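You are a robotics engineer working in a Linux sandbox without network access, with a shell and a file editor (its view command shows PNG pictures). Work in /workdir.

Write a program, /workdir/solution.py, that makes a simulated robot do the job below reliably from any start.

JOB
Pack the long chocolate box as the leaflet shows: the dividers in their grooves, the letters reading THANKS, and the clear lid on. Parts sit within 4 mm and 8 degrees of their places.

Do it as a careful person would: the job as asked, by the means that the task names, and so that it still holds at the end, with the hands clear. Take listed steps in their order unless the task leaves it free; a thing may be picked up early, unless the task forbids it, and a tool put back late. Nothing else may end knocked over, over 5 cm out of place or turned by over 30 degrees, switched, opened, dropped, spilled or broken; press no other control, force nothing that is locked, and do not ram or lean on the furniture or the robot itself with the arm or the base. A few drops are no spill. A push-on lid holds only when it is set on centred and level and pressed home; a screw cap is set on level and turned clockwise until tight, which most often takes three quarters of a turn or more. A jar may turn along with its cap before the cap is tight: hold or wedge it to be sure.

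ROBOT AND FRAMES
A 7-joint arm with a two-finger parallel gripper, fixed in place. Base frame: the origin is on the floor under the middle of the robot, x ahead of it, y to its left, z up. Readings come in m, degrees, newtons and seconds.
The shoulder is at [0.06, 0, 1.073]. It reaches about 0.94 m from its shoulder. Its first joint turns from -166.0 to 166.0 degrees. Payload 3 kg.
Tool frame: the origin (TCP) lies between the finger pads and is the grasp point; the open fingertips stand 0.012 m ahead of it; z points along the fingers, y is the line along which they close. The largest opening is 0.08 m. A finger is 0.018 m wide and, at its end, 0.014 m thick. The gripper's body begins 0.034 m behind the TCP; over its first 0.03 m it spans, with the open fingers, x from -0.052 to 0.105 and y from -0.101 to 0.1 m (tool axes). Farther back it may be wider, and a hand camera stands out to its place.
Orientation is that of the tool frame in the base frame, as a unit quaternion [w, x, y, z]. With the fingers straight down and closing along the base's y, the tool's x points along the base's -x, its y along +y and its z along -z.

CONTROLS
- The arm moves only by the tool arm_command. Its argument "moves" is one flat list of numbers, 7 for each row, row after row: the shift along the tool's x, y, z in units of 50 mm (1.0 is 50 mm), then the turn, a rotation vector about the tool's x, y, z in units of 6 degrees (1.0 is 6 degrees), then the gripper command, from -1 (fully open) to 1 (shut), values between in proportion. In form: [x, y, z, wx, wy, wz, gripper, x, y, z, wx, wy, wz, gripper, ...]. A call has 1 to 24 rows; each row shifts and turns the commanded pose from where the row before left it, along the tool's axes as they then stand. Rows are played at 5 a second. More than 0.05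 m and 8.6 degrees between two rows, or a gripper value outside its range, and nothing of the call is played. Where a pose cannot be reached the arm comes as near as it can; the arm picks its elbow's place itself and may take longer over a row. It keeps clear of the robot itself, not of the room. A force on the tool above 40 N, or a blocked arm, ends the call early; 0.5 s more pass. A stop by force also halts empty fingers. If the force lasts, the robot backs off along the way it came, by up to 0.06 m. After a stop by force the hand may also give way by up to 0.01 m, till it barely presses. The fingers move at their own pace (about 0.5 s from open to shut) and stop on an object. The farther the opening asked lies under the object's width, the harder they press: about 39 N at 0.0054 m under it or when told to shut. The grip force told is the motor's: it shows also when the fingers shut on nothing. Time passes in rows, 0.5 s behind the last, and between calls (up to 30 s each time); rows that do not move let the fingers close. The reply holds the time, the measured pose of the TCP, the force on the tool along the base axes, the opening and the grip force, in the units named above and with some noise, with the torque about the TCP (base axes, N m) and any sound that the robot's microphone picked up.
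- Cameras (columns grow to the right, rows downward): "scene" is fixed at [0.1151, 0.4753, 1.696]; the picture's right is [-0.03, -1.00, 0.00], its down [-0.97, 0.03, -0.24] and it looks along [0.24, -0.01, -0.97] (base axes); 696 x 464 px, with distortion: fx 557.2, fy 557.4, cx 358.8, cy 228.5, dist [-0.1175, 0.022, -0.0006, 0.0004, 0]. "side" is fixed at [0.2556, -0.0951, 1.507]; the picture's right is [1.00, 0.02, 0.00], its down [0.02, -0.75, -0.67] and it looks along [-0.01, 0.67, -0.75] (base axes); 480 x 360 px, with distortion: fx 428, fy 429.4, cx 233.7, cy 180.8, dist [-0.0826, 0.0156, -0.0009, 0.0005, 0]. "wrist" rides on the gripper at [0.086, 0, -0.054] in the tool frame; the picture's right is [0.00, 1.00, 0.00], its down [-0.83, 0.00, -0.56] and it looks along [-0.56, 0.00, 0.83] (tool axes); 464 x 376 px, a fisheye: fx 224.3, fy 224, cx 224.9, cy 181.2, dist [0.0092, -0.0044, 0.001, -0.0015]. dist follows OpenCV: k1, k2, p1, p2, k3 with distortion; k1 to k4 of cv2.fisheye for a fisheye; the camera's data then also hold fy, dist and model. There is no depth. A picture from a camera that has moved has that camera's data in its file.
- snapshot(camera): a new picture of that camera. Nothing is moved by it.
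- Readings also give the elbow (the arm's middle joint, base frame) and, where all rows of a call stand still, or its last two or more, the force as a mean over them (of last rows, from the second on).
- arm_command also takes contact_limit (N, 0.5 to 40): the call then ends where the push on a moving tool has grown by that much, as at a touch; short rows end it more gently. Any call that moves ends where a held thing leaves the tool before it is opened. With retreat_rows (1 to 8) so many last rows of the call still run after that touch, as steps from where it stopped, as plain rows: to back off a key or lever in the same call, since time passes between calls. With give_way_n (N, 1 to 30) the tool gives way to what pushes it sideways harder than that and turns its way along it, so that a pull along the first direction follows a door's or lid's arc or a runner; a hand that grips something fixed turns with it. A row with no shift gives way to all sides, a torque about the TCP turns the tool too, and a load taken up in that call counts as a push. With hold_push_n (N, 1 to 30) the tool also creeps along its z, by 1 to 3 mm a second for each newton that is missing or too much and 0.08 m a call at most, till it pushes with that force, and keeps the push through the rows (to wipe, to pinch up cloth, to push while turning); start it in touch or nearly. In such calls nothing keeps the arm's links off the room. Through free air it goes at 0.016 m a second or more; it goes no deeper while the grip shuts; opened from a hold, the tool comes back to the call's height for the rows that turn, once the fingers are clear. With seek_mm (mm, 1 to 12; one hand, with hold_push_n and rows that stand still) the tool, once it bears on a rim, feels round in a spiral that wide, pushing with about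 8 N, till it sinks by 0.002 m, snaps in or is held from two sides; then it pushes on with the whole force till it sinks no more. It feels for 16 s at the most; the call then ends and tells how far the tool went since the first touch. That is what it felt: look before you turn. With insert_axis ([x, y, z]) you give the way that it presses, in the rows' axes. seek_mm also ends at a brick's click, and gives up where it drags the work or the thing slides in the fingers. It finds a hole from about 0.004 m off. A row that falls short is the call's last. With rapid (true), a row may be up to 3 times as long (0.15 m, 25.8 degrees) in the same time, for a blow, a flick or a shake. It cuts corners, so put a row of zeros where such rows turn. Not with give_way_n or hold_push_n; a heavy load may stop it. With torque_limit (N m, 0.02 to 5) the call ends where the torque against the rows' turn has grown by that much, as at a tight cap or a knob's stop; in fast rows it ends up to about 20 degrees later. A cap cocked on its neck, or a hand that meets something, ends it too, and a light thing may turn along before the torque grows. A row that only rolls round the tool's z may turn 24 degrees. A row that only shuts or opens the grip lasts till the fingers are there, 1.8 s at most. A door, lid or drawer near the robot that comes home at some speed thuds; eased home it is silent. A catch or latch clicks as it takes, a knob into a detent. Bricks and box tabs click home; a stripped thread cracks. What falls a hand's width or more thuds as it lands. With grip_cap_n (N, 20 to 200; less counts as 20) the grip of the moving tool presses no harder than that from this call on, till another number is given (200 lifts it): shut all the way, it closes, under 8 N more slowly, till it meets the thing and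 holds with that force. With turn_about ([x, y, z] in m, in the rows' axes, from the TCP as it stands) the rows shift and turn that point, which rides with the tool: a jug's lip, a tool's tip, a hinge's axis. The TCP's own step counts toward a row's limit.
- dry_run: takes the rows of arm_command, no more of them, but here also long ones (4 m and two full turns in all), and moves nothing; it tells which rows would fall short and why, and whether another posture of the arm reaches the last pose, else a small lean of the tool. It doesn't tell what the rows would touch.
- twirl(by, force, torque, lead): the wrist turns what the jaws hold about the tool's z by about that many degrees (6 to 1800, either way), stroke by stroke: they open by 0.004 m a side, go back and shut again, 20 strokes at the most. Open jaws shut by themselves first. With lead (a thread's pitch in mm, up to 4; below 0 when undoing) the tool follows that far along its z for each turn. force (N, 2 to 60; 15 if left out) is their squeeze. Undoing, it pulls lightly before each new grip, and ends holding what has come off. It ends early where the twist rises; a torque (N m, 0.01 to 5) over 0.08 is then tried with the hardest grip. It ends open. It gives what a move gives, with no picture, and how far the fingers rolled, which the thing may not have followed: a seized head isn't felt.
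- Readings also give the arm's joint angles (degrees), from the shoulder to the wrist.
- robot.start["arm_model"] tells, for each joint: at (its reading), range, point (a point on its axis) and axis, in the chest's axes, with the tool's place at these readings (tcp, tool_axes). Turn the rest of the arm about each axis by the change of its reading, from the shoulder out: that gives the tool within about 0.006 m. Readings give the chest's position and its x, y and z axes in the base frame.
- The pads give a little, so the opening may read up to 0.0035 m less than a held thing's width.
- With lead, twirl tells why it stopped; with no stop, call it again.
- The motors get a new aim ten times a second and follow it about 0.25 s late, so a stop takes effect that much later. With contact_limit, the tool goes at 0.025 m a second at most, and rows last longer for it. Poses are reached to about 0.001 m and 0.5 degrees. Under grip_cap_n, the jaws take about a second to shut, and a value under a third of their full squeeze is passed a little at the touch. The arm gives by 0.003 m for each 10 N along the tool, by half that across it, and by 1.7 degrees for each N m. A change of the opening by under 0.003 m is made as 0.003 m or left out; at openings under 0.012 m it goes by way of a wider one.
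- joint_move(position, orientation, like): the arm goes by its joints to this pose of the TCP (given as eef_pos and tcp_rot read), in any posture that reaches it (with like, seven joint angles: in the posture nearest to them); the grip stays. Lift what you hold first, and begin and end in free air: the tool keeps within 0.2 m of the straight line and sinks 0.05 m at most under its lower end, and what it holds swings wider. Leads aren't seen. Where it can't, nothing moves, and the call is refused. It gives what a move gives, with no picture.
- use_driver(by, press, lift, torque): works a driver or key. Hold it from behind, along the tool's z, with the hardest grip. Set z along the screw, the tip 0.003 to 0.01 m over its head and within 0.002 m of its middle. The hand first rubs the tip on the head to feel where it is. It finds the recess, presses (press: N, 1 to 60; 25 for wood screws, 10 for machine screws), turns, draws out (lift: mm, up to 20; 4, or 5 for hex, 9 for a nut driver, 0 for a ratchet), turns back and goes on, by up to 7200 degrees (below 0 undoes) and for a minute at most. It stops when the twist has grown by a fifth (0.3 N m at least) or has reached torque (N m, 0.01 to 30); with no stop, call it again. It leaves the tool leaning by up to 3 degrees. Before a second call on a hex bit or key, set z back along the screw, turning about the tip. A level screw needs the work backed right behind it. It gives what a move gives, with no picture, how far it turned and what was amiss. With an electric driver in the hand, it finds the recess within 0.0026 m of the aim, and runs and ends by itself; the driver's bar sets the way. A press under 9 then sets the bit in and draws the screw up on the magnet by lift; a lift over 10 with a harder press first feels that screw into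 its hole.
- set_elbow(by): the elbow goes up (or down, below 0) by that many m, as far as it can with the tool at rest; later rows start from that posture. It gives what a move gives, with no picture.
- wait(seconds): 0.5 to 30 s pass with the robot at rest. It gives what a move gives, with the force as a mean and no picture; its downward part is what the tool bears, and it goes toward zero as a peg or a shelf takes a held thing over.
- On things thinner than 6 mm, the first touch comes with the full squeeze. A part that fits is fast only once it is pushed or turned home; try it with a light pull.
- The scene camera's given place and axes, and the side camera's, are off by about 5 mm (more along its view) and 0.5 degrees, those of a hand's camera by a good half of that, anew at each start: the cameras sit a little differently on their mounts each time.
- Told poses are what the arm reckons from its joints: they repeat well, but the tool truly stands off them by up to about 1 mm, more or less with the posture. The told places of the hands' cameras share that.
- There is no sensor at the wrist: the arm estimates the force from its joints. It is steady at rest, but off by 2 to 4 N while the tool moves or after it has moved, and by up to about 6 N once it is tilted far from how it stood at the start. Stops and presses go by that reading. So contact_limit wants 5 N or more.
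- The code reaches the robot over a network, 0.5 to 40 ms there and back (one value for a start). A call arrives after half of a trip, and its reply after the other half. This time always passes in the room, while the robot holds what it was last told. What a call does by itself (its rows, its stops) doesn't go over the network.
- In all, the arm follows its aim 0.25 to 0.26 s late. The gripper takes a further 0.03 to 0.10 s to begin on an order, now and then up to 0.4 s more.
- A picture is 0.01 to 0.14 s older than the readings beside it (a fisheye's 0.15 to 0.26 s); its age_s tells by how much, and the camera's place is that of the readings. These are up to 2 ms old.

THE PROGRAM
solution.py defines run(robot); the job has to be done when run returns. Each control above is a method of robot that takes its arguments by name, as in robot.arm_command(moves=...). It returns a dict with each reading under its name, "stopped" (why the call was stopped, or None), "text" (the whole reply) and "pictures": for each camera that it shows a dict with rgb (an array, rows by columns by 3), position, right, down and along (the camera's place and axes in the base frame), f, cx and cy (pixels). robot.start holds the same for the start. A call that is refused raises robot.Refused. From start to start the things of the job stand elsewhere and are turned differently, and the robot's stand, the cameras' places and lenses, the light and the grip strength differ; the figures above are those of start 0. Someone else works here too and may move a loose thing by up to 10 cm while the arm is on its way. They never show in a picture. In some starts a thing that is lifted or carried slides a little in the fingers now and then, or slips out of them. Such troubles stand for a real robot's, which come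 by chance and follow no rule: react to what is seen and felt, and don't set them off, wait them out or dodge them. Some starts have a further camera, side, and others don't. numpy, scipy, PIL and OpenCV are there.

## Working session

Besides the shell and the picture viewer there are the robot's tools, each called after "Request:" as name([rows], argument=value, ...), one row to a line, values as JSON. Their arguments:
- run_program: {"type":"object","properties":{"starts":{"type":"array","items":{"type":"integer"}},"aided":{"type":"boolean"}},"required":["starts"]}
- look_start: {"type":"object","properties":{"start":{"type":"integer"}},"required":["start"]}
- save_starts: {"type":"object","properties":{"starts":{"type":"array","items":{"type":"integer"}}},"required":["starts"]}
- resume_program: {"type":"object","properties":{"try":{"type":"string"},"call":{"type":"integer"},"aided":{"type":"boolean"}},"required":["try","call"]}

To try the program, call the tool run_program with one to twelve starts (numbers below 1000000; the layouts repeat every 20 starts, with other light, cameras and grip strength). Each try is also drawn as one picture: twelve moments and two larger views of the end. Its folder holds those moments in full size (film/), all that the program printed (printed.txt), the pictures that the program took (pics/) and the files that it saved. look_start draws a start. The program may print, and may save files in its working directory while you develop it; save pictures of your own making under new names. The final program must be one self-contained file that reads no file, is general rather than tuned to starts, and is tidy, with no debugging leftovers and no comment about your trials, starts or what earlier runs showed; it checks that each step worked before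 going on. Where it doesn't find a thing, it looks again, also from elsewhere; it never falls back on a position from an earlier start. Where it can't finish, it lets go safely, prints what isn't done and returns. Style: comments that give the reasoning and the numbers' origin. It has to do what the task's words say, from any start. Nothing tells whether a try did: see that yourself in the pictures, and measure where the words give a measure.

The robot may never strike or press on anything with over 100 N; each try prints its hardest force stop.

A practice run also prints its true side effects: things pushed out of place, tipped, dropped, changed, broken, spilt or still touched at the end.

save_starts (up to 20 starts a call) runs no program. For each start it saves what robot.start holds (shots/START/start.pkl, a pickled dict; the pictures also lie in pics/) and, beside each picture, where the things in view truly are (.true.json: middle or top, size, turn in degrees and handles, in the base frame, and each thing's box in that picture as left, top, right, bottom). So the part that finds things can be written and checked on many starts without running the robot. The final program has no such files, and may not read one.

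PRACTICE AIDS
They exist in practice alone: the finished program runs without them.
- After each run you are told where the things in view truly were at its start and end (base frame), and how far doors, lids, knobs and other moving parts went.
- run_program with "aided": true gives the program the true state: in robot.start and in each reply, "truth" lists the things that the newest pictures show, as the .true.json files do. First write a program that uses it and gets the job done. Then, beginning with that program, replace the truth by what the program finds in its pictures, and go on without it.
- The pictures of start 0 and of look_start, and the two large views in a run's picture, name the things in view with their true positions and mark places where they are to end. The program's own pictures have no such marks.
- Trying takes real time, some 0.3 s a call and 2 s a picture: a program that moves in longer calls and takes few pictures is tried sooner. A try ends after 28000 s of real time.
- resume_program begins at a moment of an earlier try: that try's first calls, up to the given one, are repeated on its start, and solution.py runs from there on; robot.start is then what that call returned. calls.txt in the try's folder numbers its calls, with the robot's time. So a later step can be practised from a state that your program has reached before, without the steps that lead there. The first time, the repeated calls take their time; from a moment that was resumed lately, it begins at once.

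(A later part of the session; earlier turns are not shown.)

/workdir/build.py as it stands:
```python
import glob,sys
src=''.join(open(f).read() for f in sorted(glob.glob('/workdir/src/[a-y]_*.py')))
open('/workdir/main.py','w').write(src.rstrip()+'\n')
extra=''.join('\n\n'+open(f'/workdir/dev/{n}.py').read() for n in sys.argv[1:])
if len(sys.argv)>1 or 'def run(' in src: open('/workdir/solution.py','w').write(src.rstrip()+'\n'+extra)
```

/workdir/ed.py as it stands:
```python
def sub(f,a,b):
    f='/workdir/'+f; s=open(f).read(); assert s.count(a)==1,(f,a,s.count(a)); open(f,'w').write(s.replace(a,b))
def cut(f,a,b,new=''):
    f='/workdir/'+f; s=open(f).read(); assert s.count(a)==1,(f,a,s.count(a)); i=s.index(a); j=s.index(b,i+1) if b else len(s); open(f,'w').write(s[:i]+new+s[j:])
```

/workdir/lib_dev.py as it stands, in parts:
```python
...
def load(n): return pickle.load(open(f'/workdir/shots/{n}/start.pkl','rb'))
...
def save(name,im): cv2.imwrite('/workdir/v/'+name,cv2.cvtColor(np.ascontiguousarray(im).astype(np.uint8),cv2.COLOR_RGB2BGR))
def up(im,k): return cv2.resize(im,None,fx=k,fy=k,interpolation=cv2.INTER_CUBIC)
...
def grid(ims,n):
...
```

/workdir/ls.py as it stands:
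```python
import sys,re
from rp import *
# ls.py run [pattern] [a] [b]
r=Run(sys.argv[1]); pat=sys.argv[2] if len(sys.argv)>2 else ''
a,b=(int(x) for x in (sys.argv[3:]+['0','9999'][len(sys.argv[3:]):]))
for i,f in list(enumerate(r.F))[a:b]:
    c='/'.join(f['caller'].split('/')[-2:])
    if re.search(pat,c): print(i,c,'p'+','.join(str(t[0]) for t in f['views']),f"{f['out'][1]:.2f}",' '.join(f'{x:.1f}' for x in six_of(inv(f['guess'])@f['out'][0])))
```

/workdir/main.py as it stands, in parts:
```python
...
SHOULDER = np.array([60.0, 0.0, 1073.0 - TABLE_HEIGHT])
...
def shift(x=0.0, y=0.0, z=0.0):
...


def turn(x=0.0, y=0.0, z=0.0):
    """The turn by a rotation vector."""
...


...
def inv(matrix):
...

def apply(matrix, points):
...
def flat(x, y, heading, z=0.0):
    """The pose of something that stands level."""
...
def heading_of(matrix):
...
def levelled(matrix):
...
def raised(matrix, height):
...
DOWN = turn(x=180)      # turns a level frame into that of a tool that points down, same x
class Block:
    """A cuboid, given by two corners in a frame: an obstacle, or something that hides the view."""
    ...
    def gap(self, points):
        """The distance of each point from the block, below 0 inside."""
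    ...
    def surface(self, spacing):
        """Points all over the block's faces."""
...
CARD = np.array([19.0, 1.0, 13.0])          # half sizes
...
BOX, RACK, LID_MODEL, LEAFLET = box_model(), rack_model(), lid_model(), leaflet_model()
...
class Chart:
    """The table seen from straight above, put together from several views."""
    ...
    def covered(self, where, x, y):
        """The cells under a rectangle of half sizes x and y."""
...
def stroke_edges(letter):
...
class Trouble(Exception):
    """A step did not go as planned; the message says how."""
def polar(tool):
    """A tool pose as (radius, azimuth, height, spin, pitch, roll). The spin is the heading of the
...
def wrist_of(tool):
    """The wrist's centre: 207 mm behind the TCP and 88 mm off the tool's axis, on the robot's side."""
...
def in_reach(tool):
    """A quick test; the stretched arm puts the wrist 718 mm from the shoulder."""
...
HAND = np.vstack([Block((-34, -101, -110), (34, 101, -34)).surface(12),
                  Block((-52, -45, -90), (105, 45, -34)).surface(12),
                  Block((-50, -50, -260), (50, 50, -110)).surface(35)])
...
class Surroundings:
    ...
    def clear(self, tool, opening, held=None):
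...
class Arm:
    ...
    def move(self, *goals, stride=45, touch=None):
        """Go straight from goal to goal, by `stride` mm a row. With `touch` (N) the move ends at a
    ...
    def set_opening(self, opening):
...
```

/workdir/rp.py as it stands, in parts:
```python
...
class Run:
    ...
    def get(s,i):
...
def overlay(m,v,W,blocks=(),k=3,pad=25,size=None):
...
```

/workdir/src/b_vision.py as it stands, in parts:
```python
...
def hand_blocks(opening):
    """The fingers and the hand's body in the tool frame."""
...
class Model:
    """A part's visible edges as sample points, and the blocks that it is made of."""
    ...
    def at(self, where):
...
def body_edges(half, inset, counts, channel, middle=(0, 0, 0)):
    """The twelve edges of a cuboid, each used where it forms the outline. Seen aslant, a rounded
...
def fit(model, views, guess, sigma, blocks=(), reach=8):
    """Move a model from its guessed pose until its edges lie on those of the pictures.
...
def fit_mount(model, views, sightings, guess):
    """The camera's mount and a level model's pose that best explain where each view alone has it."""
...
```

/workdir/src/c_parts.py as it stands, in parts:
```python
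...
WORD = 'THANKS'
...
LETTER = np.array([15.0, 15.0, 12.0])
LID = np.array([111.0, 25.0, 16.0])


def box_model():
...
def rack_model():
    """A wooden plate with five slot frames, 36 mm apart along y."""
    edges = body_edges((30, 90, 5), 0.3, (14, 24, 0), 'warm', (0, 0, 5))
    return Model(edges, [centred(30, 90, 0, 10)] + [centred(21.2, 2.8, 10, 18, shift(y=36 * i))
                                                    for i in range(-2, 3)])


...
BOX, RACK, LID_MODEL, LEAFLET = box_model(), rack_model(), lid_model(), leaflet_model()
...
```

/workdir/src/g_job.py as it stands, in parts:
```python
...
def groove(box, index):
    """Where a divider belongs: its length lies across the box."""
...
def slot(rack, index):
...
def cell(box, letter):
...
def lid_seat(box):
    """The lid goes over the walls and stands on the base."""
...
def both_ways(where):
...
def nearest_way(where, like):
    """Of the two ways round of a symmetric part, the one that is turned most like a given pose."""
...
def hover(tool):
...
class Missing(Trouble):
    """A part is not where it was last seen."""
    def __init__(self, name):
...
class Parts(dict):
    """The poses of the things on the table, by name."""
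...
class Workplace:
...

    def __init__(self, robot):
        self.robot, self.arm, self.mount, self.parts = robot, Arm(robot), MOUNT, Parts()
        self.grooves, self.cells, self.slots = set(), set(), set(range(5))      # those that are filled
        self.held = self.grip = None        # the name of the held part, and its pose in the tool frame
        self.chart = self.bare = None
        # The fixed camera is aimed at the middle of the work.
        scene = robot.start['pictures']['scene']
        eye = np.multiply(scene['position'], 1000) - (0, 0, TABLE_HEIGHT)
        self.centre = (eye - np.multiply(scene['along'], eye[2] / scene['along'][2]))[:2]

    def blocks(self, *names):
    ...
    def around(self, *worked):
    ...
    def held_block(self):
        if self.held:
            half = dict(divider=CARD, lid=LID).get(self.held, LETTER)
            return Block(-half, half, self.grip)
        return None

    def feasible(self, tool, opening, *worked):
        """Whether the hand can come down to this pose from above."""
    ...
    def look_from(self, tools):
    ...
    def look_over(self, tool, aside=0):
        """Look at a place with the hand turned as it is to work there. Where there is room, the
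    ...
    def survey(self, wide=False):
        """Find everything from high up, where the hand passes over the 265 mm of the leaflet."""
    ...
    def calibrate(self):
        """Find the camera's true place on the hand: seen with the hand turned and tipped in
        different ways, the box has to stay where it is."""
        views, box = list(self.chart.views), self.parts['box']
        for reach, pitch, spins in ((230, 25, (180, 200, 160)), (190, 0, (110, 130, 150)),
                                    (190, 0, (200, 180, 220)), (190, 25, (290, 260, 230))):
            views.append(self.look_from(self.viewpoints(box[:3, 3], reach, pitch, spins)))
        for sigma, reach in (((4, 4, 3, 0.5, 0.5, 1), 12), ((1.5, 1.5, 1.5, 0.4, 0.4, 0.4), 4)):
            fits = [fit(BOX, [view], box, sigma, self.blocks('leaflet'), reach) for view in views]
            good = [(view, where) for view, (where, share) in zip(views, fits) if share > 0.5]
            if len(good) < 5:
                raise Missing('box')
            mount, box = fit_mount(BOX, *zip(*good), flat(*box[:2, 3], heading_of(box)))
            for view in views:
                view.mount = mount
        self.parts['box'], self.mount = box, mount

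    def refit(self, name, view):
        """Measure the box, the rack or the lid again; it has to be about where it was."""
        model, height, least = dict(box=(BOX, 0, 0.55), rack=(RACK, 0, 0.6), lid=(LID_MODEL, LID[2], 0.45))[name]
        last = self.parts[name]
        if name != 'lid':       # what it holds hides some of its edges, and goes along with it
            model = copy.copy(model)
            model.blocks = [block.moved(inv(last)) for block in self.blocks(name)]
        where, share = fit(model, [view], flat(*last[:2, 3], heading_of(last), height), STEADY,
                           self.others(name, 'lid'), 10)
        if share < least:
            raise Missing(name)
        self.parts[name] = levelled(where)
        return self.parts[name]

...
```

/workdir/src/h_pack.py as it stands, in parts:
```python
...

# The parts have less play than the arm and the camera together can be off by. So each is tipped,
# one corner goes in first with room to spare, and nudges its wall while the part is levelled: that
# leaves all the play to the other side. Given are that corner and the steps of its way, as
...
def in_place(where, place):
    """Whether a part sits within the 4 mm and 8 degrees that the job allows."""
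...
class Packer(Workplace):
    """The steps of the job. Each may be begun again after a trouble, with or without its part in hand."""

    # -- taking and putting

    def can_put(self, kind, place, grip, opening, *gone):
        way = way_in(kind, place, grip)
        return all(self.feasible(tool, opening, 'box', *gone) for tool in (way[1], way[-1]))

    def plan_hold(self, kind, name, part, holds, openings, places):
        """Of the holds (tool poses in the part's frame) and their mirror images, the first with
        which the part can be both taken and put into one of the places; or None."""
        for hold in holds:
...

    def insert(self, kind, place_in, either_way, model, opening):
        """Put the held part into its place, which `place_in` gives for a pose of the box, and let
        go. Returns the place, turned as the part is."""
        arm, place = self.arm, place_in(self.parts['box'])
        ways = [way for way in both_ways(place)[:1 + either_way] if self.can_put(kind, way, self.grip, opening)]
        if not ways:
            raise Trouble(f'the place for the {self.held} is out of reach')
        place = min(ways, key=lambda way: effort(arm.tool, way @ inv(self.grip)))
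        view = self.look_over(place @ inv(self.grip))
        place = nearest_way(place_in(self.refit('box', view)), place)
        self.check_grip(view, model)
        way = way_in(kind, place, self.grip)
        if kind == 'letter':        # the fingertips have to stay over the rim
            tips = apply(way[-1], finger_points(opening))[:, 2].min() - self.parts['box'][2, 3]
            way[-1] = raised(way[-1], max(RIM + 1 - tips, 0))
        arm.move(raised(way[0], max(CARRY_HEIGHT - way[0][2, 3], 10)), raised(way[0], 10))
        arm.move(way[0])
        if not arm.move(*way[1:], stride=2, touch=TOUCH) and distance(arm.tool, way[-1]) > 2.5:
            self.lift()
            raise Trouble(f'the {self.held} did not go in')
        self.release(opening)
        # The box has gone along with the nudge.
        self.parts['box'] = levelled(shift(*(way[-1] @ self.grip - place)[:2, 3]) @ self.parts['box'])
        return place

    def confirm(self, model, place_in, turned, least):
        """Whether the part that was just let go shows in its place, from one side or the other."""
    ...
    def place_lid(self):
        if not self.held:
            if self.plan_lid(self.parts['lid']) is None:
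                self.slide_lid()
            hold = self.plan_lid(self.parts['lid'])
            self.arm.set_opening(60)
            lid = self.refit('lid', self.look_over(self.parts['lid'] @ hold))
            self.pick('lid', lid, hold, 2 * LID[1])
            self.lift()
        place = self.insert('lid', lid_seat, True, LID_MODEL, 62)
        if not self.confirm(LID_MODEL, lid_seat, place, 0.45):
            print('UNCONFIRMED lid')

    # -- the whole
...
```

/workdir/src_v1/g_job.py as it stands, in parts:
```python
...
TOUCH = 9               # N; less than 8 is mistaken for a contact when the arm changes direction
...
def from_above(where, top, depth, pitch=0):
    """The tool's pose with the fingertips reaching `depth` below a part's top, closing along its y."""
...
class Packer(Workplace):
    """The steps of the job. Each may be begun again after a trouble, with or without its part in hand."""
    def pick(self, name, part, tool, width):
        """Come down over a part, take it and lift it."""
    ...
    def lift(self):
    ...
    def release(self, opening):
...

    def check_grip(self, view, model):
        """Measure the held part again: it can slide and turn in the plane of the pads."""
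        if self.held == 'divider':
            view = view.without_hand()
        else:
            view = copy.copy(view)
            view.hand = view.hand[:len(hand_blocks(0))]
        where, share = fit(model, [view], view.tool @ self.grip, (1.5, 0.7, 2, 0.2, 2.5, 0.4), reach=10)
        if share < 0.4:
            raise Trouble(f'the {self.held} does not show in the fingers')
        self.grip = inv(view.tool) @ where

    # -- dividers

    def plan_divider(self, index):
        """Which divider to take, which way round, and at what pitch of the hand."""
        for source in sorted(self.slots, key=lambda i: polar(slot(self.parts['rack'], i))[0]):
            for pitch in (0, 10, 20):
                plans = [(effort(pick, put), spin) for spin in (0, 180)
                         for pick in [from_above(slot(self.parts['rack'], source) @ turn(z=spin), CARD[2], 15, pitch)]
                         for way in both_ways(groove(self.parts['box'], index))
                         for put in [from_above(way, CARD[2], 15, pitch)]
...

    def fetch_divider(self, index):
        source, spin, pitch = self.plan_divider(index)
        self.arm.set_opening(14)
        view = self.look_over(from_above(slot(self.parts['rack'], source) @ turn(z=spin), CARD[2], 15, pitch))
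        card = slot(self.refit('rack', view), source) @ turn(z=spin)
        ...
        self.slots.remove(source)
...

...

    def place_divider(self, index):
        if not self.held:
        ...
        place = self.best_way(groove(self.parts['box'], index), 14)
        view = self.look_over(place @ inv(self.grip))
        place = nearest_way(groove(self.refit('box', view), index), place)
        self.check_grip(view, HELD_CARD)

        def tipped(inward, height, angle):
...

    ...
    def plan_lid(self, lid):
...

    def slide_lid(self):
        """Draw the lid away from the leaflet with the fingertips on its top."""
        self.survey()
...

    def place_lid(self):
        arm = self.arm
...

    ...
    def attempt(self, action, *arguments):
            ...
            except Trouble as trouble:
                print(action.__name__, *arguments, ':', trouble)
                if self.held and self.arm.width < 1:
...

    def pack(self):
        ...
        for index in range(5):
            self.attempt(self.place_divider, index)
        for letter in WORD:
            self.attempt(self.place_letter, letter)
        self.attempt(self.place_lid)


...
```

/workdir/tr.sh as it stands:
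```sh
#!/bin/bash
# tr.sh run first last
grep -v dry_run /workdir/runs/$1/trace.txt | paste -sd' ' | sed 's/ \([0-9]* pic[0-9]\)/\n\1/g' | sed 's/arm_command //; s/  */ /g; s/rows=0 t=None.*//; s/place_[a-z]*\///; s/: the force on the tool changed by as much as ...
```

```bash
cd /workdir && cat > t.py <<'E'
from ed import *
cut('src/g_job.py','        for sigma, reach in (((4, 4, 3','    def refit(','''        fits = [fit(BOX, [view], box, (4, 4, 3, 0.5, 0.5, 1), self.blocks('leaflet'), 12) for view in views]
        good = [(view, where) for view, (where, share) in zip(views, fits) if share > 0.55]
        if len(good) < 5:
            raise Missing('box')
        self.mount, self.parts['box'] = fit_mount(BOX, *zip(*good), flat(*box[:2, 3], heading_of(box)))
        for view in views:
            view.mount = self.mount

''')
E
python t.py; python build.py log; cat >> rp.py <<'E'
class FakeArm:
    opening=80
def packer(parts,**k):
    p=Packer.__new__(Packer); p.arm=FakeArm(); p.parts=Parts(parts); p.grooves=set(); p.cells=set(); p.slots=set(range(5)); p.held=p.grip=None; p.__dict__.update(k); return p
def state(d,i):
    s=pickle.load(open(glob.glob(f'/workdir/runs/{d}*')[0]+'/state.pkl','rb'))
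    if i is None: return [(k,x['call'],x['what']) for k,x in enumerate(s)]
    s=dict(s[i]); p=packer(s.pop('parts'),**s); p.arm.tool=s['tool']; p.chart=Chart([],s['centre']); return p
E
cat > t.py <<'E'
from rp import *
r=Run('013_start7'); P=dict(leaflet=r.F[4]['out'][0],box=r.F[5]['out'][0],rack=r.F[6]['out'][0],lid=r.F[7]['out'][0])
p=packer(P,slots={0,4})
for i in (0,4):
  c=slot(P['rack'],i); print(i,polar(c)[0].round(), apply(inv(P['leaflet']),c[:3,3]).round())
  if polar(c)[0]<750: continue
  for pitch in (0,10,-10,20,-15,-20):
    for sp in (0,180):
        t=c@turn(z=sp)@from_above(CARD[2],15,pitch); a=p.around('rack')
        print(pitch,polar(t)[3].round(),'reach',np.linalg.norm(wrist_of(t)-SHOULDER).round(),in_reach(t),'hand gap',min(b.gap(apply(t,HAND)).min() for b in a.tall).round(),a.clear(t,14),a.clear(hover(t),14))
r=Run('013_start4'); ims=[]
for i in (15,20,22):
    m,vs,g,s,b,_=r.get(i); vs[0].hand=[]; ims.append(overlay(m,vs[0],r.F[i]['out'][0],b,4,size=(400,480)))
save('a.png',grid(ims,3))
E
python t.py
```

```text
0 800.0 [-200.  -51.   19.]
0 410.0 reach 721.0 False hand gap -1.0 False False
0 230.0 reach 721.0 False hand gap -1.0 False False
10 410.0 reach 701.0 False hand gap -1.0 False False
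10 230.0 reach 744.0 False hand gap -1.0 False False
-10 410.0 reach 744.0 False hand gap -1.0 False False
-10 230.0 reach 701.0 True hand gap -1.0 False False
20 410.0 reach 685.0 False hand gap -1.0 False False
20 230.0 reach 769.0 False hand gap -1.0 False False
-15 410.0 reach 756.0 False hand gap -1.0 False False
-15 230.0 reach 692.0 True hand gap -1.0 False False
-20 410.0 reach 769.0 False hand gap -1.0 False False
-20 230.0 reach 685.0 True hand gap -1.0 False False
4 696.0 [-231. -192.   19.]
```

View /workdir/v/a.png

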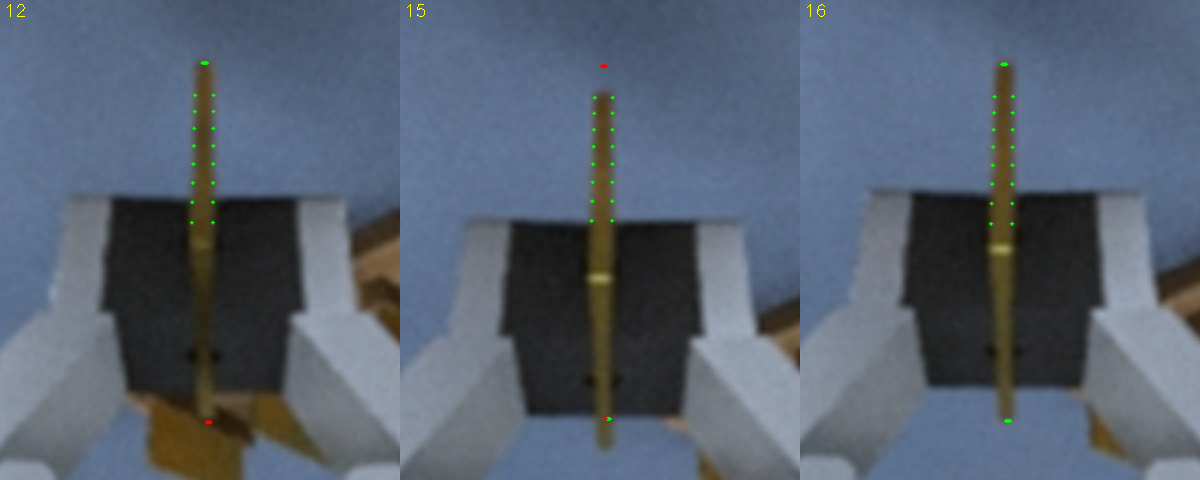

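```bash
cd /workdir && cat > t.py <<'E'
from ed import *
f='src/h_pack.py'
cut(f,'    def check_grip(','    def insert(','''    def check_grip(self, view, model):
        """Measure the held part again: it can slide and turn in the plane of the pads. Returns
        whether it showed clearly."""
        view = copy.copy(view)
        view.hand = [] if self.held == 'divider' else view.hand[:len(hand_blocks(0))]
        where, share = fit(model, [view], view.tool @ self.grip, (1.2, 0.5, 2.5, 0.2, 2, 0.4), reach=10)
        if share < (0.9 if self.held == 'divider' else 0.6):       # a divider needs both its ends
            return False
        self.grip = inv(view.tool) @ where
        return True

''')
sub(f,'''        view = self.look_over(place @ inv(self.grip))
        place = nearest_way(place_in(self.refit('box', view)), place)
        self.check_grip(view, model)
''','''        for aside in (0, 25, -25):      # another background may show the held part better
            view = self.look_over(place @ inv(self.grip), aside)
            place = nearest_way(place_in(self.refit('box', view)), place)
            if self.check_grip(view, model):
                break
''')
sub(f,'''    # -- dividers
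''','''    # -- sliding

    def plan_slide(self, name, half, holds, opening, serves):
        """For the rack or the lid: a hold, and the shortest free way over the table to a pose that serves."""
        self.survey()
        start = self.parts[name]
        room = self.bare | self.chart.covered(start, half[0] + 15, half[1] + 15)
        others, shell = self.others(name), Block(-half, half).surface(10)
        holds = [hold for hold in holds if self.feasible(start @ hold, opening, name)]
        steps = [0, 15, -15, 30, -30, 45, -45, 60, -60, 80, -80, 110, -110, 150, -150]
        changes = [(x, y, angle) for x in steps for y in steps for angle in (0, 12, -12, 24, -24)]
        for change in sorted(changes, key=lambda change: np.hypot(*change[:2]) + abs(change[2]))[1:] if holds else ():
            way = [start @ flat(*np.multiply(change, share)) for share in (0.25, 0.5, 0.75, 1)]
            # It has to serve even if the part stays a little behind.
            if (all(block.gap(apply(at, shell)).min() > 4 for at in way for block in others)
                    and serves(start @ flat(*np.multiply(change, 0.8))) and serves(way[-1])
                    and all(room[self.chart.covered(at, *half[:2])].mean() > 0.95 for at in way)):
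                for hold in holds:
                    if all(self.feasible(at @ hold, opening, name) for at in way):
                        return hold, way
        raise Trouble(f'there is no room to slide the {name}')

    def slide_rack(self, hold, goal):
        """Take the rack by its plate and draw it over the table."""
        self.arm.set_opening(74)
        rack = self.refit('rack', self.look_over(self.parts['rack'] @ hold))
        self.pick('rack', rack, hold, 2 * PLATE[0])
        try:
            self.arm.move(raised(flat(*goal[:2, 3], heading_of(goal), rack[2, 3]) @ hold, 0.5), stride=4, touch=TOUCH)
        finally:
            self.parts['rack'] = levelled(self.arm.tool @ self.grip)
            self.release(74)

    def slide_lid(self):
        """Draw the lid out from under the leaflet, with the fingertips on its top."""
        presses = [turn(z=spin) @ from_above(LID[2], -PRESS, pitch) for pitch in (0, -8) for spin in (90, -90)]
        press, way = self.plan_slide('lid', LID, presses, 50, lambda lid: self.plan_lid(lid) is not None)
        self.arm.set_opening(50)
        lid = self.refit('lid', self.look_over(self.parts['lid'] @ press))
        self.arm.move(hover(lid @ press), raised(lid @ press, 10))
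        self.arm.move(*(flat(*at[:2, 3], heading_of(at), lid[2, 3]) @ press for at in (lid, *way)), stride=4)
        self.parts['lid'] = way[-1]
        self.lift()

    # -- dividers

    def plan_divider(self, rack, source, index):
        """The hand is tipped where it has to reach far or keep clear of something."""
        holds = [from_above(CARD[2], 15, pitch) for pitch in (0, 10, -10, 20, -15)]
        places = both_ways(groove(self.parts['box'], index))
        return self.plan_hold('divider', 'rack', slot(rack, source), holds, (14, 14), places)

    def fetch_divider(self, index):
        """Take the nearest divider; if it is too far off or under the leaflet, draw the rack nearer."""
        source = min(self.slots, key=lambda i: polar(slot(self.parts['rack'], i))[0])
        if self.plan_divider(self.parts['rack'], source, index) is None:
            holds = [flat(0, y, spin) @ from_above(2 * PLATE[2], 7) for y in (0, 45, -45, 75, -75) for spin in (90, -90)]
            hold, way = self.plan_slide('rack', PLATE, holds, 74, lambda rack: all(
                self.plan_divider(rack, i, index) is not None for i in self.slots))
            self.rack_home = self.rack_home or (hold, self.parts['rack'])
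            self.slide_rack(hold, way[-1])
        hold = self.plan_divider(self.parts['rack'], source, index)
        if hold is None:
            raise Trouble('no divider is in reach')
        self.arm.set_opening(14)
        rack = self.refit('rack', self.look_over(slot(self.parts['rack'], source) @ hold))
        self.pick('divider', slot(rack, source), hold, 2 * CARD[1])
        self.slots.remove(source)
        self.lift()
''')
sub(f,'from_above(LID[2], -PRESS, pitch)','from_above(LID[2], PRESS, pitch)')
cut(f,'''    def fetch_divider(self, index):
        """Take the nearest divider. The hand''','    def place_divider(')
cut(f,'''    def slide_lid(self):
        """Draw the lid away''','    def place_lid(')
sub(f,'''
# The parts have less play''','''PRESS = 2.5             # mm; the arm gives by that much for some 6 N

# The parts have less play''')
sub(f,'''    # -- taking and putting
''','''    def __init__(self, robot):
        super().__init__(robot)
        self.rack_home = None       # once the rack has been drawn away: the hold, and where it stood

    # -- taking and putting
''')
sub(f,'''        if not self.confirm(LID_MODEL, lid_seat, place, 0.45):
            print('UNCONFIRMED lid')
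''','''        if not self.closed():
            print('UNCONFIRMED lid')

    def closed(self):
        """Whether the lid shows in its place, with the word under it. The box's walls can't be
        made out through the lid, so the letters tell where the box is."""
        box = self.parts['box']
        for back in (60, 30):
            view = self.look_from(box @ flat(0, 0, spin, 115) @ shift(-back) @ DOWN for spin in (90, -90, 0, 180))
            offsets = []
            for letter in WORD:
                where, share = fit(Model(stroke_edges(letter)), [view], cell(box, letter), (2, 2, 1, 1, 1, 2), reach=6)
                if share > 0.7:
                    offsets.append((where - cell(box, letter))[:3, 3])
            if len(offsets) > 3:        # glare or the ribbon may hide one or two
                seat = lid_seat(shift(*np.mean(offsets, 0)[:2]) @ box)
                lid, share = fit(LID_MODEL, [view], seat, (2, 2, 2, 1, 1, 1))
                if share > 0.5 and in_place(lid, seat):
                    return True
        return False
''')
sub(f,'''            self.attempt(self.place_divider, index)
''','''            self.attempt(self.place_divider, index)
        if self.rack_home:
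            self.attempt(self.slide_rack, *self.rack_home)
''')
sub('src/c_parts.py','LID = np.array([111.0, 25.0, 16.0])\n','LID = np.array([111.0, 25.0, 16.0])\nPLATE = np.array([30.0, 90.0, 5.0])         # of the dividers\' rack\n')
sub('src/c_parts.py',"body_edges((30, 90, 5), 0.3,","body_edges(PLATE, 0.3,")
sub('src/g_job.py',"dict(divider=CARD, lid=LID)","dict(divider=CARD, lid=LID, rack=PLATE)")
E
python t.py; sed -i "s/print(action.__name__, \*arguments, ':', trouble)/print(action.__name__, *[a for a in arguments if not hasattr(a,'shape')], ':', trouble)/" src/h_pack.py; python build.py log; python -c "import main"
```

```text
(no output)
```

Request:
run_program(starts=[7,8,6,3])

```text
start 7: the program ran to its end; ended at 472 s after 367 calls; force stops 0; side effects: none; picture: runs/014_start7/film.png
truly, at the start (base frame, m): long chocolate box middle [0.354, 0.545, 0.729], turned -58.0 degrees; card divider middle [0.182, 0.682, 0.743], turned -58.0 degrees; card divider middle [0.213, 0.701, 0.743], turned -58.0 degrees; card divider middle [0.243, 0.72, 0.743], turned -58.0 degrees; card divider middle [0.274, 0.739, 0.743], turned -58.0 degrees; card divider middle [0.304, 0.759, 0.743], turned -58.0 degrees; pink letter chocolate middle [0.225, 0.43, 0.732], turned -144.0 degrees; yellow letter chocolate middle [0.535, 0.49, 0.732], turned 102.0 degrees; green letter chocolate middle [0.338, 0.428, 0.732], turned -175.0 degrees; blue letter chocolate middle [0.528, 0.334, 0.74], turned -166.0 degrees; orange letter chocolate middle [0.219, 0.518, 0.732], turned 149.0 degrees; purple letter chocolate middle [0.301, 0.385, 0.732], turned 110.0 degrees; clear chocolate box lid middle [0.434, 0.622, 0.736], turned -44.0 degrees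; setting board middle [0.469, 0.323, 0.724], turned -40.0 degrees; divider rack middle [0.243, 0.72, 0.729], turned -58.0 degrees
truly, at the end (base frame, m): long chocolate box middle [0.364, 0.546, 0.729], turned -58.0 degrees; card divider middle [0.326, 0.606, 0.737], turned -148.0 degrees; card divider middle [0.345, 0.576, 0.737], turned -148.0 degrees; card divider middle [0.363, 0.546, 0.737], turned -148.0 degrees; card divider middle [0.382, 0.515, 0.737], turned -148.0 degrees; card divider middle [0.401, 0.486, 0.737], turned -148.0 degrees; pink letter chocolate middle [0.317, 0.621, 0.736], turned -58.0 degrees; yellow letter chocolate middle [0.335, 0.59, 0.736], turned 122.0 degrees; green letter chocolate middle [0.354, 0.561, 0.736], turned -57.0 degrees; blue letter chocolate middle [0.373, 0.53, 0.736], turned -57.0 degrees; orange letter chocolate middle [0.392, 0.5, 0.736], turned -57.0 degrees; purple letter chocolate middle [0.412, 0.47, 0.736], turned 121.0 degrees; clear chocolate box lid middle [0.363, 0.546, 0.74], turned -58.0 degrees; divider rack middle [0.24, 0.721, 0.729], turned -57.0 degrees; setting board middle [0.469, 0.323, 0.724], turned -40.0 degrees; chocolate leaflet middle [0.548, 0.721, 0.853], turned -45.0 degrees

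start 8: the program ran to its end; ended at 469 s after 362 calls; force stops 0; side effects: none; picture: runs/014_start8/film.png
truly, at the start (base frame, m): long chocolate box middle [0.735, 0.12, 0.729], turned -90.0 degrees; card divider middle [0.686, 0.36, 0.743], turned -100.0 degrees; card divider middle [0.722, 0.354, 0.743], turned -100.0 degrees; card divider middle [0.757, 0.347, 0.743], turned -100.0 degrees; card divider middle [0.793, 0.341, 0.743], turned -100.0 degrees; card divider middle [0.828, 0.335, 0.743], turned -100.0 degrees; pink letter chocolate middle [0.594, 0.125, 0.732], turned -167.0 degrees; yellow letter chocolate middle [0.658, 0.018, 0.732], turned -141.0 degrees; green letter chocolate middle [0.656, 0.158, 0.732], turned 71.0 degrees; blue letter chocolate middle [0.63, -0.107, 0.736], turned 114.0 degrees; orange letter chocolate middle [0.55, -0.025, 0.732], turned 123.0 degrees; purple letter chocolate middle [0.627, 0.216, 0.732], turned 113.0 degrees; clear chocolate box lid middle [0.812, 0.152, 0.736], turned -88.0 degrees
truly, at the end (base frame, m): long chocolate box middle [0.745, 0.118, 0.729], turned -88.0 degrees; card divider middle [0.743, 0.189, 0.737], turned -178.0 degrees; card divider middle [0.745, 0.153, 0.737], turned -178.0 degrees; card divider middle [0.745, 0.118, 0.737], turned -178.0 degrees; card divider middle [0.746, 0.082, 0.737], turned -179.0 degrees; card divider middle [0.747, 0.047, 0.737], turned -178.0 degrees; pink letter chocolate middle [0.743, 0.208, 0.736], turned -88.0 degrees; yellow letter chocolate middle [0.744, 0.171, 0.736], turned -88.0 degrees; green letter chocolate middle [0.745, 0.135, 0.736], turned -88.0 degrees; blue letter chocolate middle [0.746, 0.101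, 0.736], turned 91.0 degrees; orange letter chocolate middle [0.747, 0.064, 0.736], turned -87.0 degrees; purple letter chocolate middle [0.748, 0.028, 0.736], turned 91.0 degrees; clear chocolate box lid middle [0.745, 0.118, 0.74], turned -88.0 degrees; setting board middle [0.749, -0.097, 0.724], turned -87.0 degrees; divider rack middle [0.756, 0.35, 0.729], turned -100.0 degrees; chocolate leaflet middle [0.986, 0.181, 0.853], turned -91.0 degrees
place_divider 3 : the divider did not go in

start 6: the program ran to its end; ended at 459 s after 380 calls; force stops 0; side effects: none; picture: runs/014_start6/film.png
truly, at the start (base frame, m): long chocolate box middle [0.535, 0.12, 0.729], turned -90.0 degrees; card divider middle [0.437, 0.369, 0.743], turned -82.0 degrees; card divider middle [0.473, 0.375, 0.743], turned -82.0 degrees; card divider middle [0.509, 0.38, 0.743], turned -82.0 degrees; card divider middle [0.544, 0.385, 0.743], turned -82.0 degrees; card divider middle [0.58, 0.391, 0.743], turned -82.0 degrees; pink letter chocolate middle [0.368, -0.005, 0.732], turned -161.0 degrees; yellow letter chocolate middle [0.4, 0.124, 0.732], turned 81.0 degrees; green letter chocolate middle [0.664, -0.18, 0.736], turned -97.0 degrees; blue letter chocolate middle [0.389, 0.252, 0.732], turned -28.0 degrees; orange letter chocolate middle [0.508, -0.177, 0.735], turned 179.0 degrees; purple letter chocolate middle [0.456, 0.064, 0.732], turned -81.0 degrees; clear chocolate box lid middle [0.633, 0.149, 0.736], turned -76.0 degrees; divider rack middle [0.509, 0.38, 0.729], turned -82.0 degrees; peach wrapping sheet middle [0.1, 0.595, 0.62], its own corners [[-0.025, 0.72, 0.62], [-0.025, 0.47, 0.62], [0.225, 0.47, 0.62], [0.225, 0.72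, 0.62]], 100% lying open
truly, at the end (base frame, m): long chocolate box middle [0.545, 0.116, 0.729], turned -90.0 degrees; card divider middle [0.544, 0.187, 0.737], turned -179.0 degrees; card divider middle [0.544, 0.151, 0.737], turned -180.0 degrees; card divider middle [0.544, 0.116, 0.737], turned -180.0 degrees; card divider middle [0.544, 0.08, 0.737], turned -180.0 degrees; card divider middle [0.545, 0.045, 0.737], turned -180.0 degrees; pink letter chocolate middle [0.544, 0.205, 0.736], turned -90.0 degrees; yellow letter chocolate middle [0.545, 0.169, 0.736], turned 91.0 degrees; green letter chocolate middle [0.544, 0.134, 0.736], turned -89.0 degrees; blue letter chocolate middle [0.545, 0.097, 0.736], turned -90.0 degrees; orange letter chocolate middle [0.544, 0.062, 0.736], turned -90.0 degrees; purple letter chocolate middle [0.545, 0.026, 0.736], turned -90.0 degrees; clear chocolate box lid middle [0.545, 0.116, 0.74], turned -89.0 degrees; setting board middle [0.576, -0.088, 0.724], turned -97.0 degrees; divider rack middle [0.506, 0.379, 0.729], turned -81.0 degrees; chocolate leaflet middle [0.799, 0.12, 0.853], turned -90.0 degrees
truly, parts that move: top small-parts cabinet drawer slides from 0 (shut) to 315 (open) mm: 0 at the start, 0 to 0 on the way, 0 at the end
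place_letter N : the fingers did not get the N
place_letter N : the N is not to be seen
place_lid : the lid is not to be seen

start 3: the program ran to its end; ended at 287 s after 288 calls; force stops 0; side effects: none; picture: runs/014_start3/film.png
truly, at the start (base frame, m): long chocolate box middle [0.333, 0.165, 0.729], turned -87.0 degrees; card divider middle [0.279, 0.33, 0.743], turned -86.0 degrees; card divider middle [0.315, 0.332, 0.743], turned -86.0 degrees; card divider middle [0.351, 0.335, 0.743], turned -86.0 degrees; card divider middle [0.387, 0.337, 0.743], turned -86.0 degrees; card divider middle [0.423, 0.339, 0.743], turned -86.0 degrees; pink letter chocolate middle [0.396, -0.18, 0.736], turned 174.0 degrees; yellow letter chocolate middle [0.36, -0.017, 0.736], turned -90.0 degrees; green letter chocolate middle [0.424, 0.069, 0.732], turned -21.0 degrees; blue letter chocolate middle [0.456, 0.006, 0.732], turned -167.0 degrees; orange letter chocolate middle [0.291, -0.025, 0.732], turned -74.0 degrees; purple letter chocolate middle [0.262, 0.029, 0.732], turned 77.0 degrees; clear chocolate box lid middle [0.55, 0.151, 0.736], turned -87.0 degrees; chocolate leaflet middle [0.699, 0.12, 0.853], turned -90.0 degrees; setting board middle [0.43, -0.102, 0.724], turned -93.0 degrees; divider rack middle [0.351, 0.335, 0.729], turned -86.0 degrees
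truly, at the end (base frame, m): long chocolate box middle [0.342, 0.165, 0.729], turned -87.0 degrees; card divider middle [0.338, 0.236, 0.737], turned -177.0 degrees; card divider middle [0.339, 0.201, 0.737], turned -177.0 degrees; card divider middle [0.341, 0.165, 0.737], turned -177.0 degrees; card divider middle [0.344, 0.13, 0.737], turned -177.0 degrees; card divider middle [0.345, 0.094, 0.737], turned -177.0 degrees; pink letter chocolate middle [0.337, 0.255, 0.736], turned -86.0 degrees; yellow letter chocolate middle [0.339, 0.219, 0.736], turned -87.0 degrees; green letter chocolate middle [0.34, 0.183, 0.736], turned -87.0 degrees; blue letter chocolate middle [0.343, 0.148, 0.736], turned -87.0 degrees; orange letter chocolate middle [0.291, -0.025, 0.732], turned -74.0 degrees; purple letter chocolate middle [0.262, 0.029, 0.732], turned 77.0 degrees; clear chocolate box lid middle [0.55, 0.151, 0.736], turned -87.0 degrees; setting board middle [0.43, -0.102, 0.724], turned -93.0 degrees; chocolate leaflet middle [0.699, 0.12, 0.853], turned -90.0 degrees; divider rack middle [0.353, 0.335, 0.729], turned -86.0 degrees
truly, parts that move: top small-parts cabinet drawer slides from 0 (shut) to 315 (open) mm: 0 at the start, 0 to 0 on the way, 0 at the end
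place_letter K : there is no free way
place_letter K : there is no free way
place_letter K : there is no free way
place_letter K : there is no free way
place_letter K : there is no free way
FAILED gave up
```

```bash
cd /workdir && grep dry_run runs/014_start3/trace.txt | tail -12 | cut -c1-420 | sort -u -k5 | head -5; ./tr.sh 014_start3 236 262 | tail -8; echo; grep -n "TOUCH" <(./tr.sh 014_start8 0 999) | cut -c1-200;  python ls.py 014_start8 'insert|pd' 20 40; echo; python ls.py 014_start6 '' 50 66; python ls.py 014_start6 'lid|closed' 66; python - <<'E'
from rp import *
print(state('014_start6',None))
E
```

```text
278 pic48 dry_run place_letter/fetch_letter/measure_letter/look_from/go/way_to/accepts rows=1 t=None p=None f=None w=None   
281 pic49 dry_run place_letter/fetch_letter/measure_letter/look_from/go/way_to/accepts rows=3 t=None p=None f=None w=None  would fall short: row 3 (row 3: joint 4 at its end (1 is at the shoulder); short by 0.019 m and 0.0 degrees; another posture of the arm reaches the last pose) 
283 pic49 dry_run place_letter/fetch_letter/measure_letter/look_from/go/way_to/accepts rows=5 t=None p=None f=None w=None  would fall short: row 4 (row 4: joint 4 at its end (1 is at the shoulder); short by 0.024 m and 0.0 degrees; another posture of the arm reaches the last pose) 
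282 pic49 dry_run place_letter/fetch_letter/measure_letter/look_from/go/way_to/accepts rows=5 t=None p=None f=None w=None  would fall short: row 5 (row 5: joint 4 at its end (1 is at the shoulder); short by 0.012 m and 0.0 degrees; another posture of the arm reaches the last pose) 
284 pic49 dry_run place_letter/fetch_letter/measure_letter/look_from/go/way_to/accepts rows=7 t=None p=None f=None w=None  would fall short: row 6 (row 6: joint 4 at its end (1 is at the shoulder); short by 0.019 m and 0.0 degrees; another posture of the arm reaches the last pose) 
241 pic45 fetch_letter/set_opening rows=2 t=278.7 p=[0.3663, -0.0155, 0.8098] f=[0.8, 1.9, 0.2] w=0.0799 
243 pic45 fetch_letter/measure_letter/look_from/go rows=2 t=279.7 p=[0.3664, -0.0185, 0.8101] f=[0.7, 1.4, 0.1] w=0.0799 miss [-0.1 -0. -0.1 -0.1 -0.2 -0.3]
244 pic46 snapshot fetch_letter/measure_letter/look_from 
253 pic46 fetch_letter/set_opening rows=2 t=281.0 p=[0.3664, -0.0185, 0.8101] f=[0.7, 1.4, 0.1] w=0.0799 
255 pic46 fetch_letter/measure_letter/look_from/go rows=2 t=281.9 p=[0.3663, -0.0209, 0.8099] f=[-0.8, 1.6, 1.4] w=0.0799 miss [-0.2 0.4 0.1 -0.2 0.1 -0.1]
256 pic47 snapshot fetch_letter/measure_letter/look_from 

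80:100 pic20 insert rows=16 t=127.7 p=[0.7447, 0.0838, 0.7601] f=[-1.9, -0.1, -0.8] w=0.0016 stopped in row 13 TOUCH miss [ -3.9 0. -11.2 -0.1 0.9 0. ]
20 insert/check_grip p12 1.00 -0.7 -0.1 0.1 -0.0 -0.3 -0.0
24 insert/refit p15 0.78 -0.3 -0.0 0.3 -0.2 0.3 0.1
25 insert/check_grip p15 1.00 -0.6 -0.1 0.8 -0.0 -0.1 -0.0
29 insert/refit p18 0.85 0.7 -0.4 0.1 0.1 0.1 0.1
30 insert/check_grip p18 0.81 -0.4 0.0 1.2 -0.1 0.2 0.0
31 insert/refit p19 0.84 0.5 -0.1 0.6 0.0 0.2 -0.1
32 insert/check_grip p19 0.81 -0.3 0.0 1.2 -0.1 0.1 0.0
33 insert/refit p20 0.86 -1.4 -0.0 0.4 0.0 0.3 0.1
34 insert/check_grip p20 1.00 0.1 -0.0 1.8 -0.1 1.6 -0.0
35 insert/refit p21 0.85 0.4 2.5 0.1 0.1 0.3 0.9
36 insert/check_grip p21 1.00 -0.2 0.0 -0.0 -0.1 0.2 0.0

50 measure_letter/letter_pose p33,34 0.84 -0.3 0.2 -0.4 0.2 -0.1 0.1
51 fetch_letter/take_letter p35 0.73 -0.0 -0.4 0.0 0.0 0.3 -0.3
52 insert/refit p36 0.95 0.7 0.0 0.3 0.0 -0.0 -0.0
53 insert/check_grip p36 0.84 0.2 0.0 0.3 -0.2 0.8 -0.7
54 confirm/refit p37 0.83 0.1 0.0 0.2 -0.1 0.0 0.0
55 place_letter/confirm p37 1.00 0.2 0.1 1.0 -0.8 0.8 0.7
56 measure_letter/letter_pose p38,39 0.86 0.3 -0.0 0.4 0.9 -0.8 -0.1
57 fetch_letter/take_letter p40 0.86 -0.7 0.5 0.1 -0.1 -0.0 0.2
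58 measure_letter/letter_pose p48,49 0.86 0.1 0.0 0.2 1.4 1.2 -1.1
59 fetch_letter/take_letter p50 0.86 0.9 0.3 0.2 0.4 -0.2 0.4
60 insert/refit p51 0.95 0.1 0.2 0.4 -0.0 -0.1 0.0
61 insert/check_grip p51 0.74 0.0 -0.0 -0.1 0.0 -1.4 0.0
62 confirm/refit p52 0.82 0.1 0.2 0.7 -0.1 0.0 -0.1
63 place_letter/confirm p52 1.00 -0.7 0.1 0.6 0.7 -0.6 -0.5
64 measure_letter/letter_pose p53,54 0.70 0.1 -0.8 0.4 1.8 -1.2 -1.6
65 fetch_letter/take_letter p55 0.94 0.6 -0.4 -0.0 -0.1 0.7 0.2
81 find_lid/find p66,67,68 0.53 -2.3 0.2 -2.6 -0.0 -0.0 -1.0
82 slide_lid/refit p69 0.91 -0.7 1.7 -1.0 0.1 0.0 0.0
83 place_lid/refit p70 0.26 -0.3 -2.4 0.4 0.0 -0.1 2.7
84 find_lid/find p71,72 0.86 0.2 -0.4 -0.4 -0.0 -0.0 -0.8
85 place_lid/refit p73 0.82 -0.6 -0.3 0.4 0.1 -0.2 -0.3
88 place_lid/closed p75 1.00 2.6 -0.4 -0.2 -0.1 0.4 -0.1
89 place_lid/closed p75 1.00 3.1 0.1 0.0 -0.0 0.4 0.1
90 place_lid/closed p75 1.00 2.3 -0.2 0.6 -0.2 0.2 0.1
91 place_lid/closed p75 1.00 2.7 -0.3 0.6 -0.1 0.0 -1.1
92 place_lid/closed p75 1.00 1.8 -0.7 0.7 0.3 -0.4 0.2
93 place_lid/closed p75 1.00 2.7 -0.6 0.0 0.3 0.0 1.5
94 place_lid/closed p75 0.94 -0.5 -0.4 -1.5 -0.0 -0.2 0.1
[(0, 0, ('survey',)), (1, 23, ('place_divider', 0)), (2, 42, ('place_divider', 1)), (3, 61, ('place_divider', 2)), (4, 80, ('place_divider', 3)), (5, 99, ('place_divider', 4)), (6, 118, ('place_letter', 'T')), (7, 144, ('place_letter', 'H')), (8, 170, ('place_letter', 'A')), (9, 196, ('place_letter', 'N')), (10, 261, ('place_letter', 'K')), (11, 308, ('place_letter', 'S')), (12, 334, ('place_lid',))]
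```

```bash
cd /workdir && cat > t.py <<'E'
from rp import *
r=Run('014_start6'); r8=Run('014_start8')
ims=[up(r.P[i]['rgb'],1.1) for i in (40,41,46)]
for i in (30,32,34):
    m,vs,g,s,b,_=r8.get(i); vs[0].hand=[]; ims.append(overlay(m,vs[0],r8.F[i]['out'][0],b,3.5,size=(510,414)))
save('a.png',grid(ims,3))
E
python t.py; ./tr.sh 014_start6 204 214;./tr.sh 014_start6 342 352
```

```text
204 pic39 fetch_letter/take_letter/set_opening rows=2 t=258.0 p=[0.3191, 0.2818, 0.8098] f=[0.1, 0.4, -1.3] w=0.0415 
206 pic39 fetch_letter/take_letter/lo/go rows=7 t=259.9 p=[0.3441, 0.2772, 0.7945] f=[-2.2, 0.5, -0.6] w=0.0415 miss [-0.1 -0.4 0.5 -0. -0.1 -0.1]
207 pic40 snapshot fetch_letter/take_letter/lo 
208 pic40 fetch_letter/take_letter/pick rows=4 t=261.4 p=[0.3883, 0.2521, 0.7696] f=[-0.4, -1.1, 0.7] w=0.0415 miss [-0. 0.3 -0.5 -0.1 -0.1 0.2]
209 pic40 fetch_letter/take_letter/pick rows=6 t=263.1 p=[0.3885, 0.2525, 0.7455] f=[0.2, 0.2, 1.4] w=0.0415 miss [-0. -0.2 -0.4 0. 0. 0.2]
210 pic40 fetch_letter/take_letter/pick/set_opening rows=2 t=265.4 p=[0.3885, 0.2525, 0.7455] f=[0.3, 0.2, 1.4] w=0.0 
211 pic40 fetch_letter/take_letter/pick/release/set_opening rows=2 t=266.5 p=[0.3885, 0.2525, 0.7455] f=[0.2, 0.2, 1.4] w=0.0418 
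212 pic40 fetch_letter/take_letter/pick/release/lift rows=5 t=268.0 p=[0.3881, 0.2517, 0.7945] f=[0.2, 0.9, -1.0] w=0.0418 miss [ 0. 0.9 0.5 -0.1 0. 0. ]
213 pic40 fetch_letter/set_opening rows=2 t=269.1 p=[0.3882, 0.2517, 0.7945] f=[0.2, 0.9, -1.0] w=0.0798 
343 pic67 slide_lid/plan_slide/survey/look_from/go rows=5 t=408.3 p=[0.4735, -0.0085, 1.0306] f=[-0.3, 1.2, -0.8] w=0.038 miss [-0.2 -0.3 -0.7 -0.2 -0. 0.1]
344 pic68 snapshot slide_lid/plan_slide/survey/look_from 
345 pic68 slide_lid/set_opening rows=2 t=414.1 p=[0.4736, -0.0078, 1.0305] f=[-0.3, 1.2, -0.8] w=0.0499 
347 pic68 slide_lid/lo/go rows=11 t=416.8 p=[0.6802, 0.162, 0.7937] f=[-1.3, 0.1, -0.8] w=0.0499 miss [ 0.7 0.8 1.3 -0. 0.3 -0. ]
348 pic69 snapshot slide_lid/lo 
349 pic69 slide_lid rows=4 t=418.2 p=[0.6334, 0.1499, 0.7705] f=[0.9, -1.1, -0.2] w=0.0499 miss [ 0.7 -0.3 -0. 0.3 -0.2 0. ]
350 pic69 slide_lid rows=9 t=420.5 p=[0.6202, 0.1456, 0.7647] f=[1.1, -1.2, 8.9] w=0.0499 miss [-2.2 -0.1 -4.2 -0.1 -0.2 -0.3]
351 pic69 slide_lid/lift rows=4 t=421.8 p=[0.6194, 0.1452, 0.7927] f=[2.4, -0.4, -1.1] w=0.0499 miss [ 0.8 -0.4 2.3 0.1 0.3 0.1]
352 pic69 set_opening rows=2 t=422.9 p=[0.6194, 0.1452, 0.7926] f=[2.4, -0.3, -1.1] w=0.06 
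```

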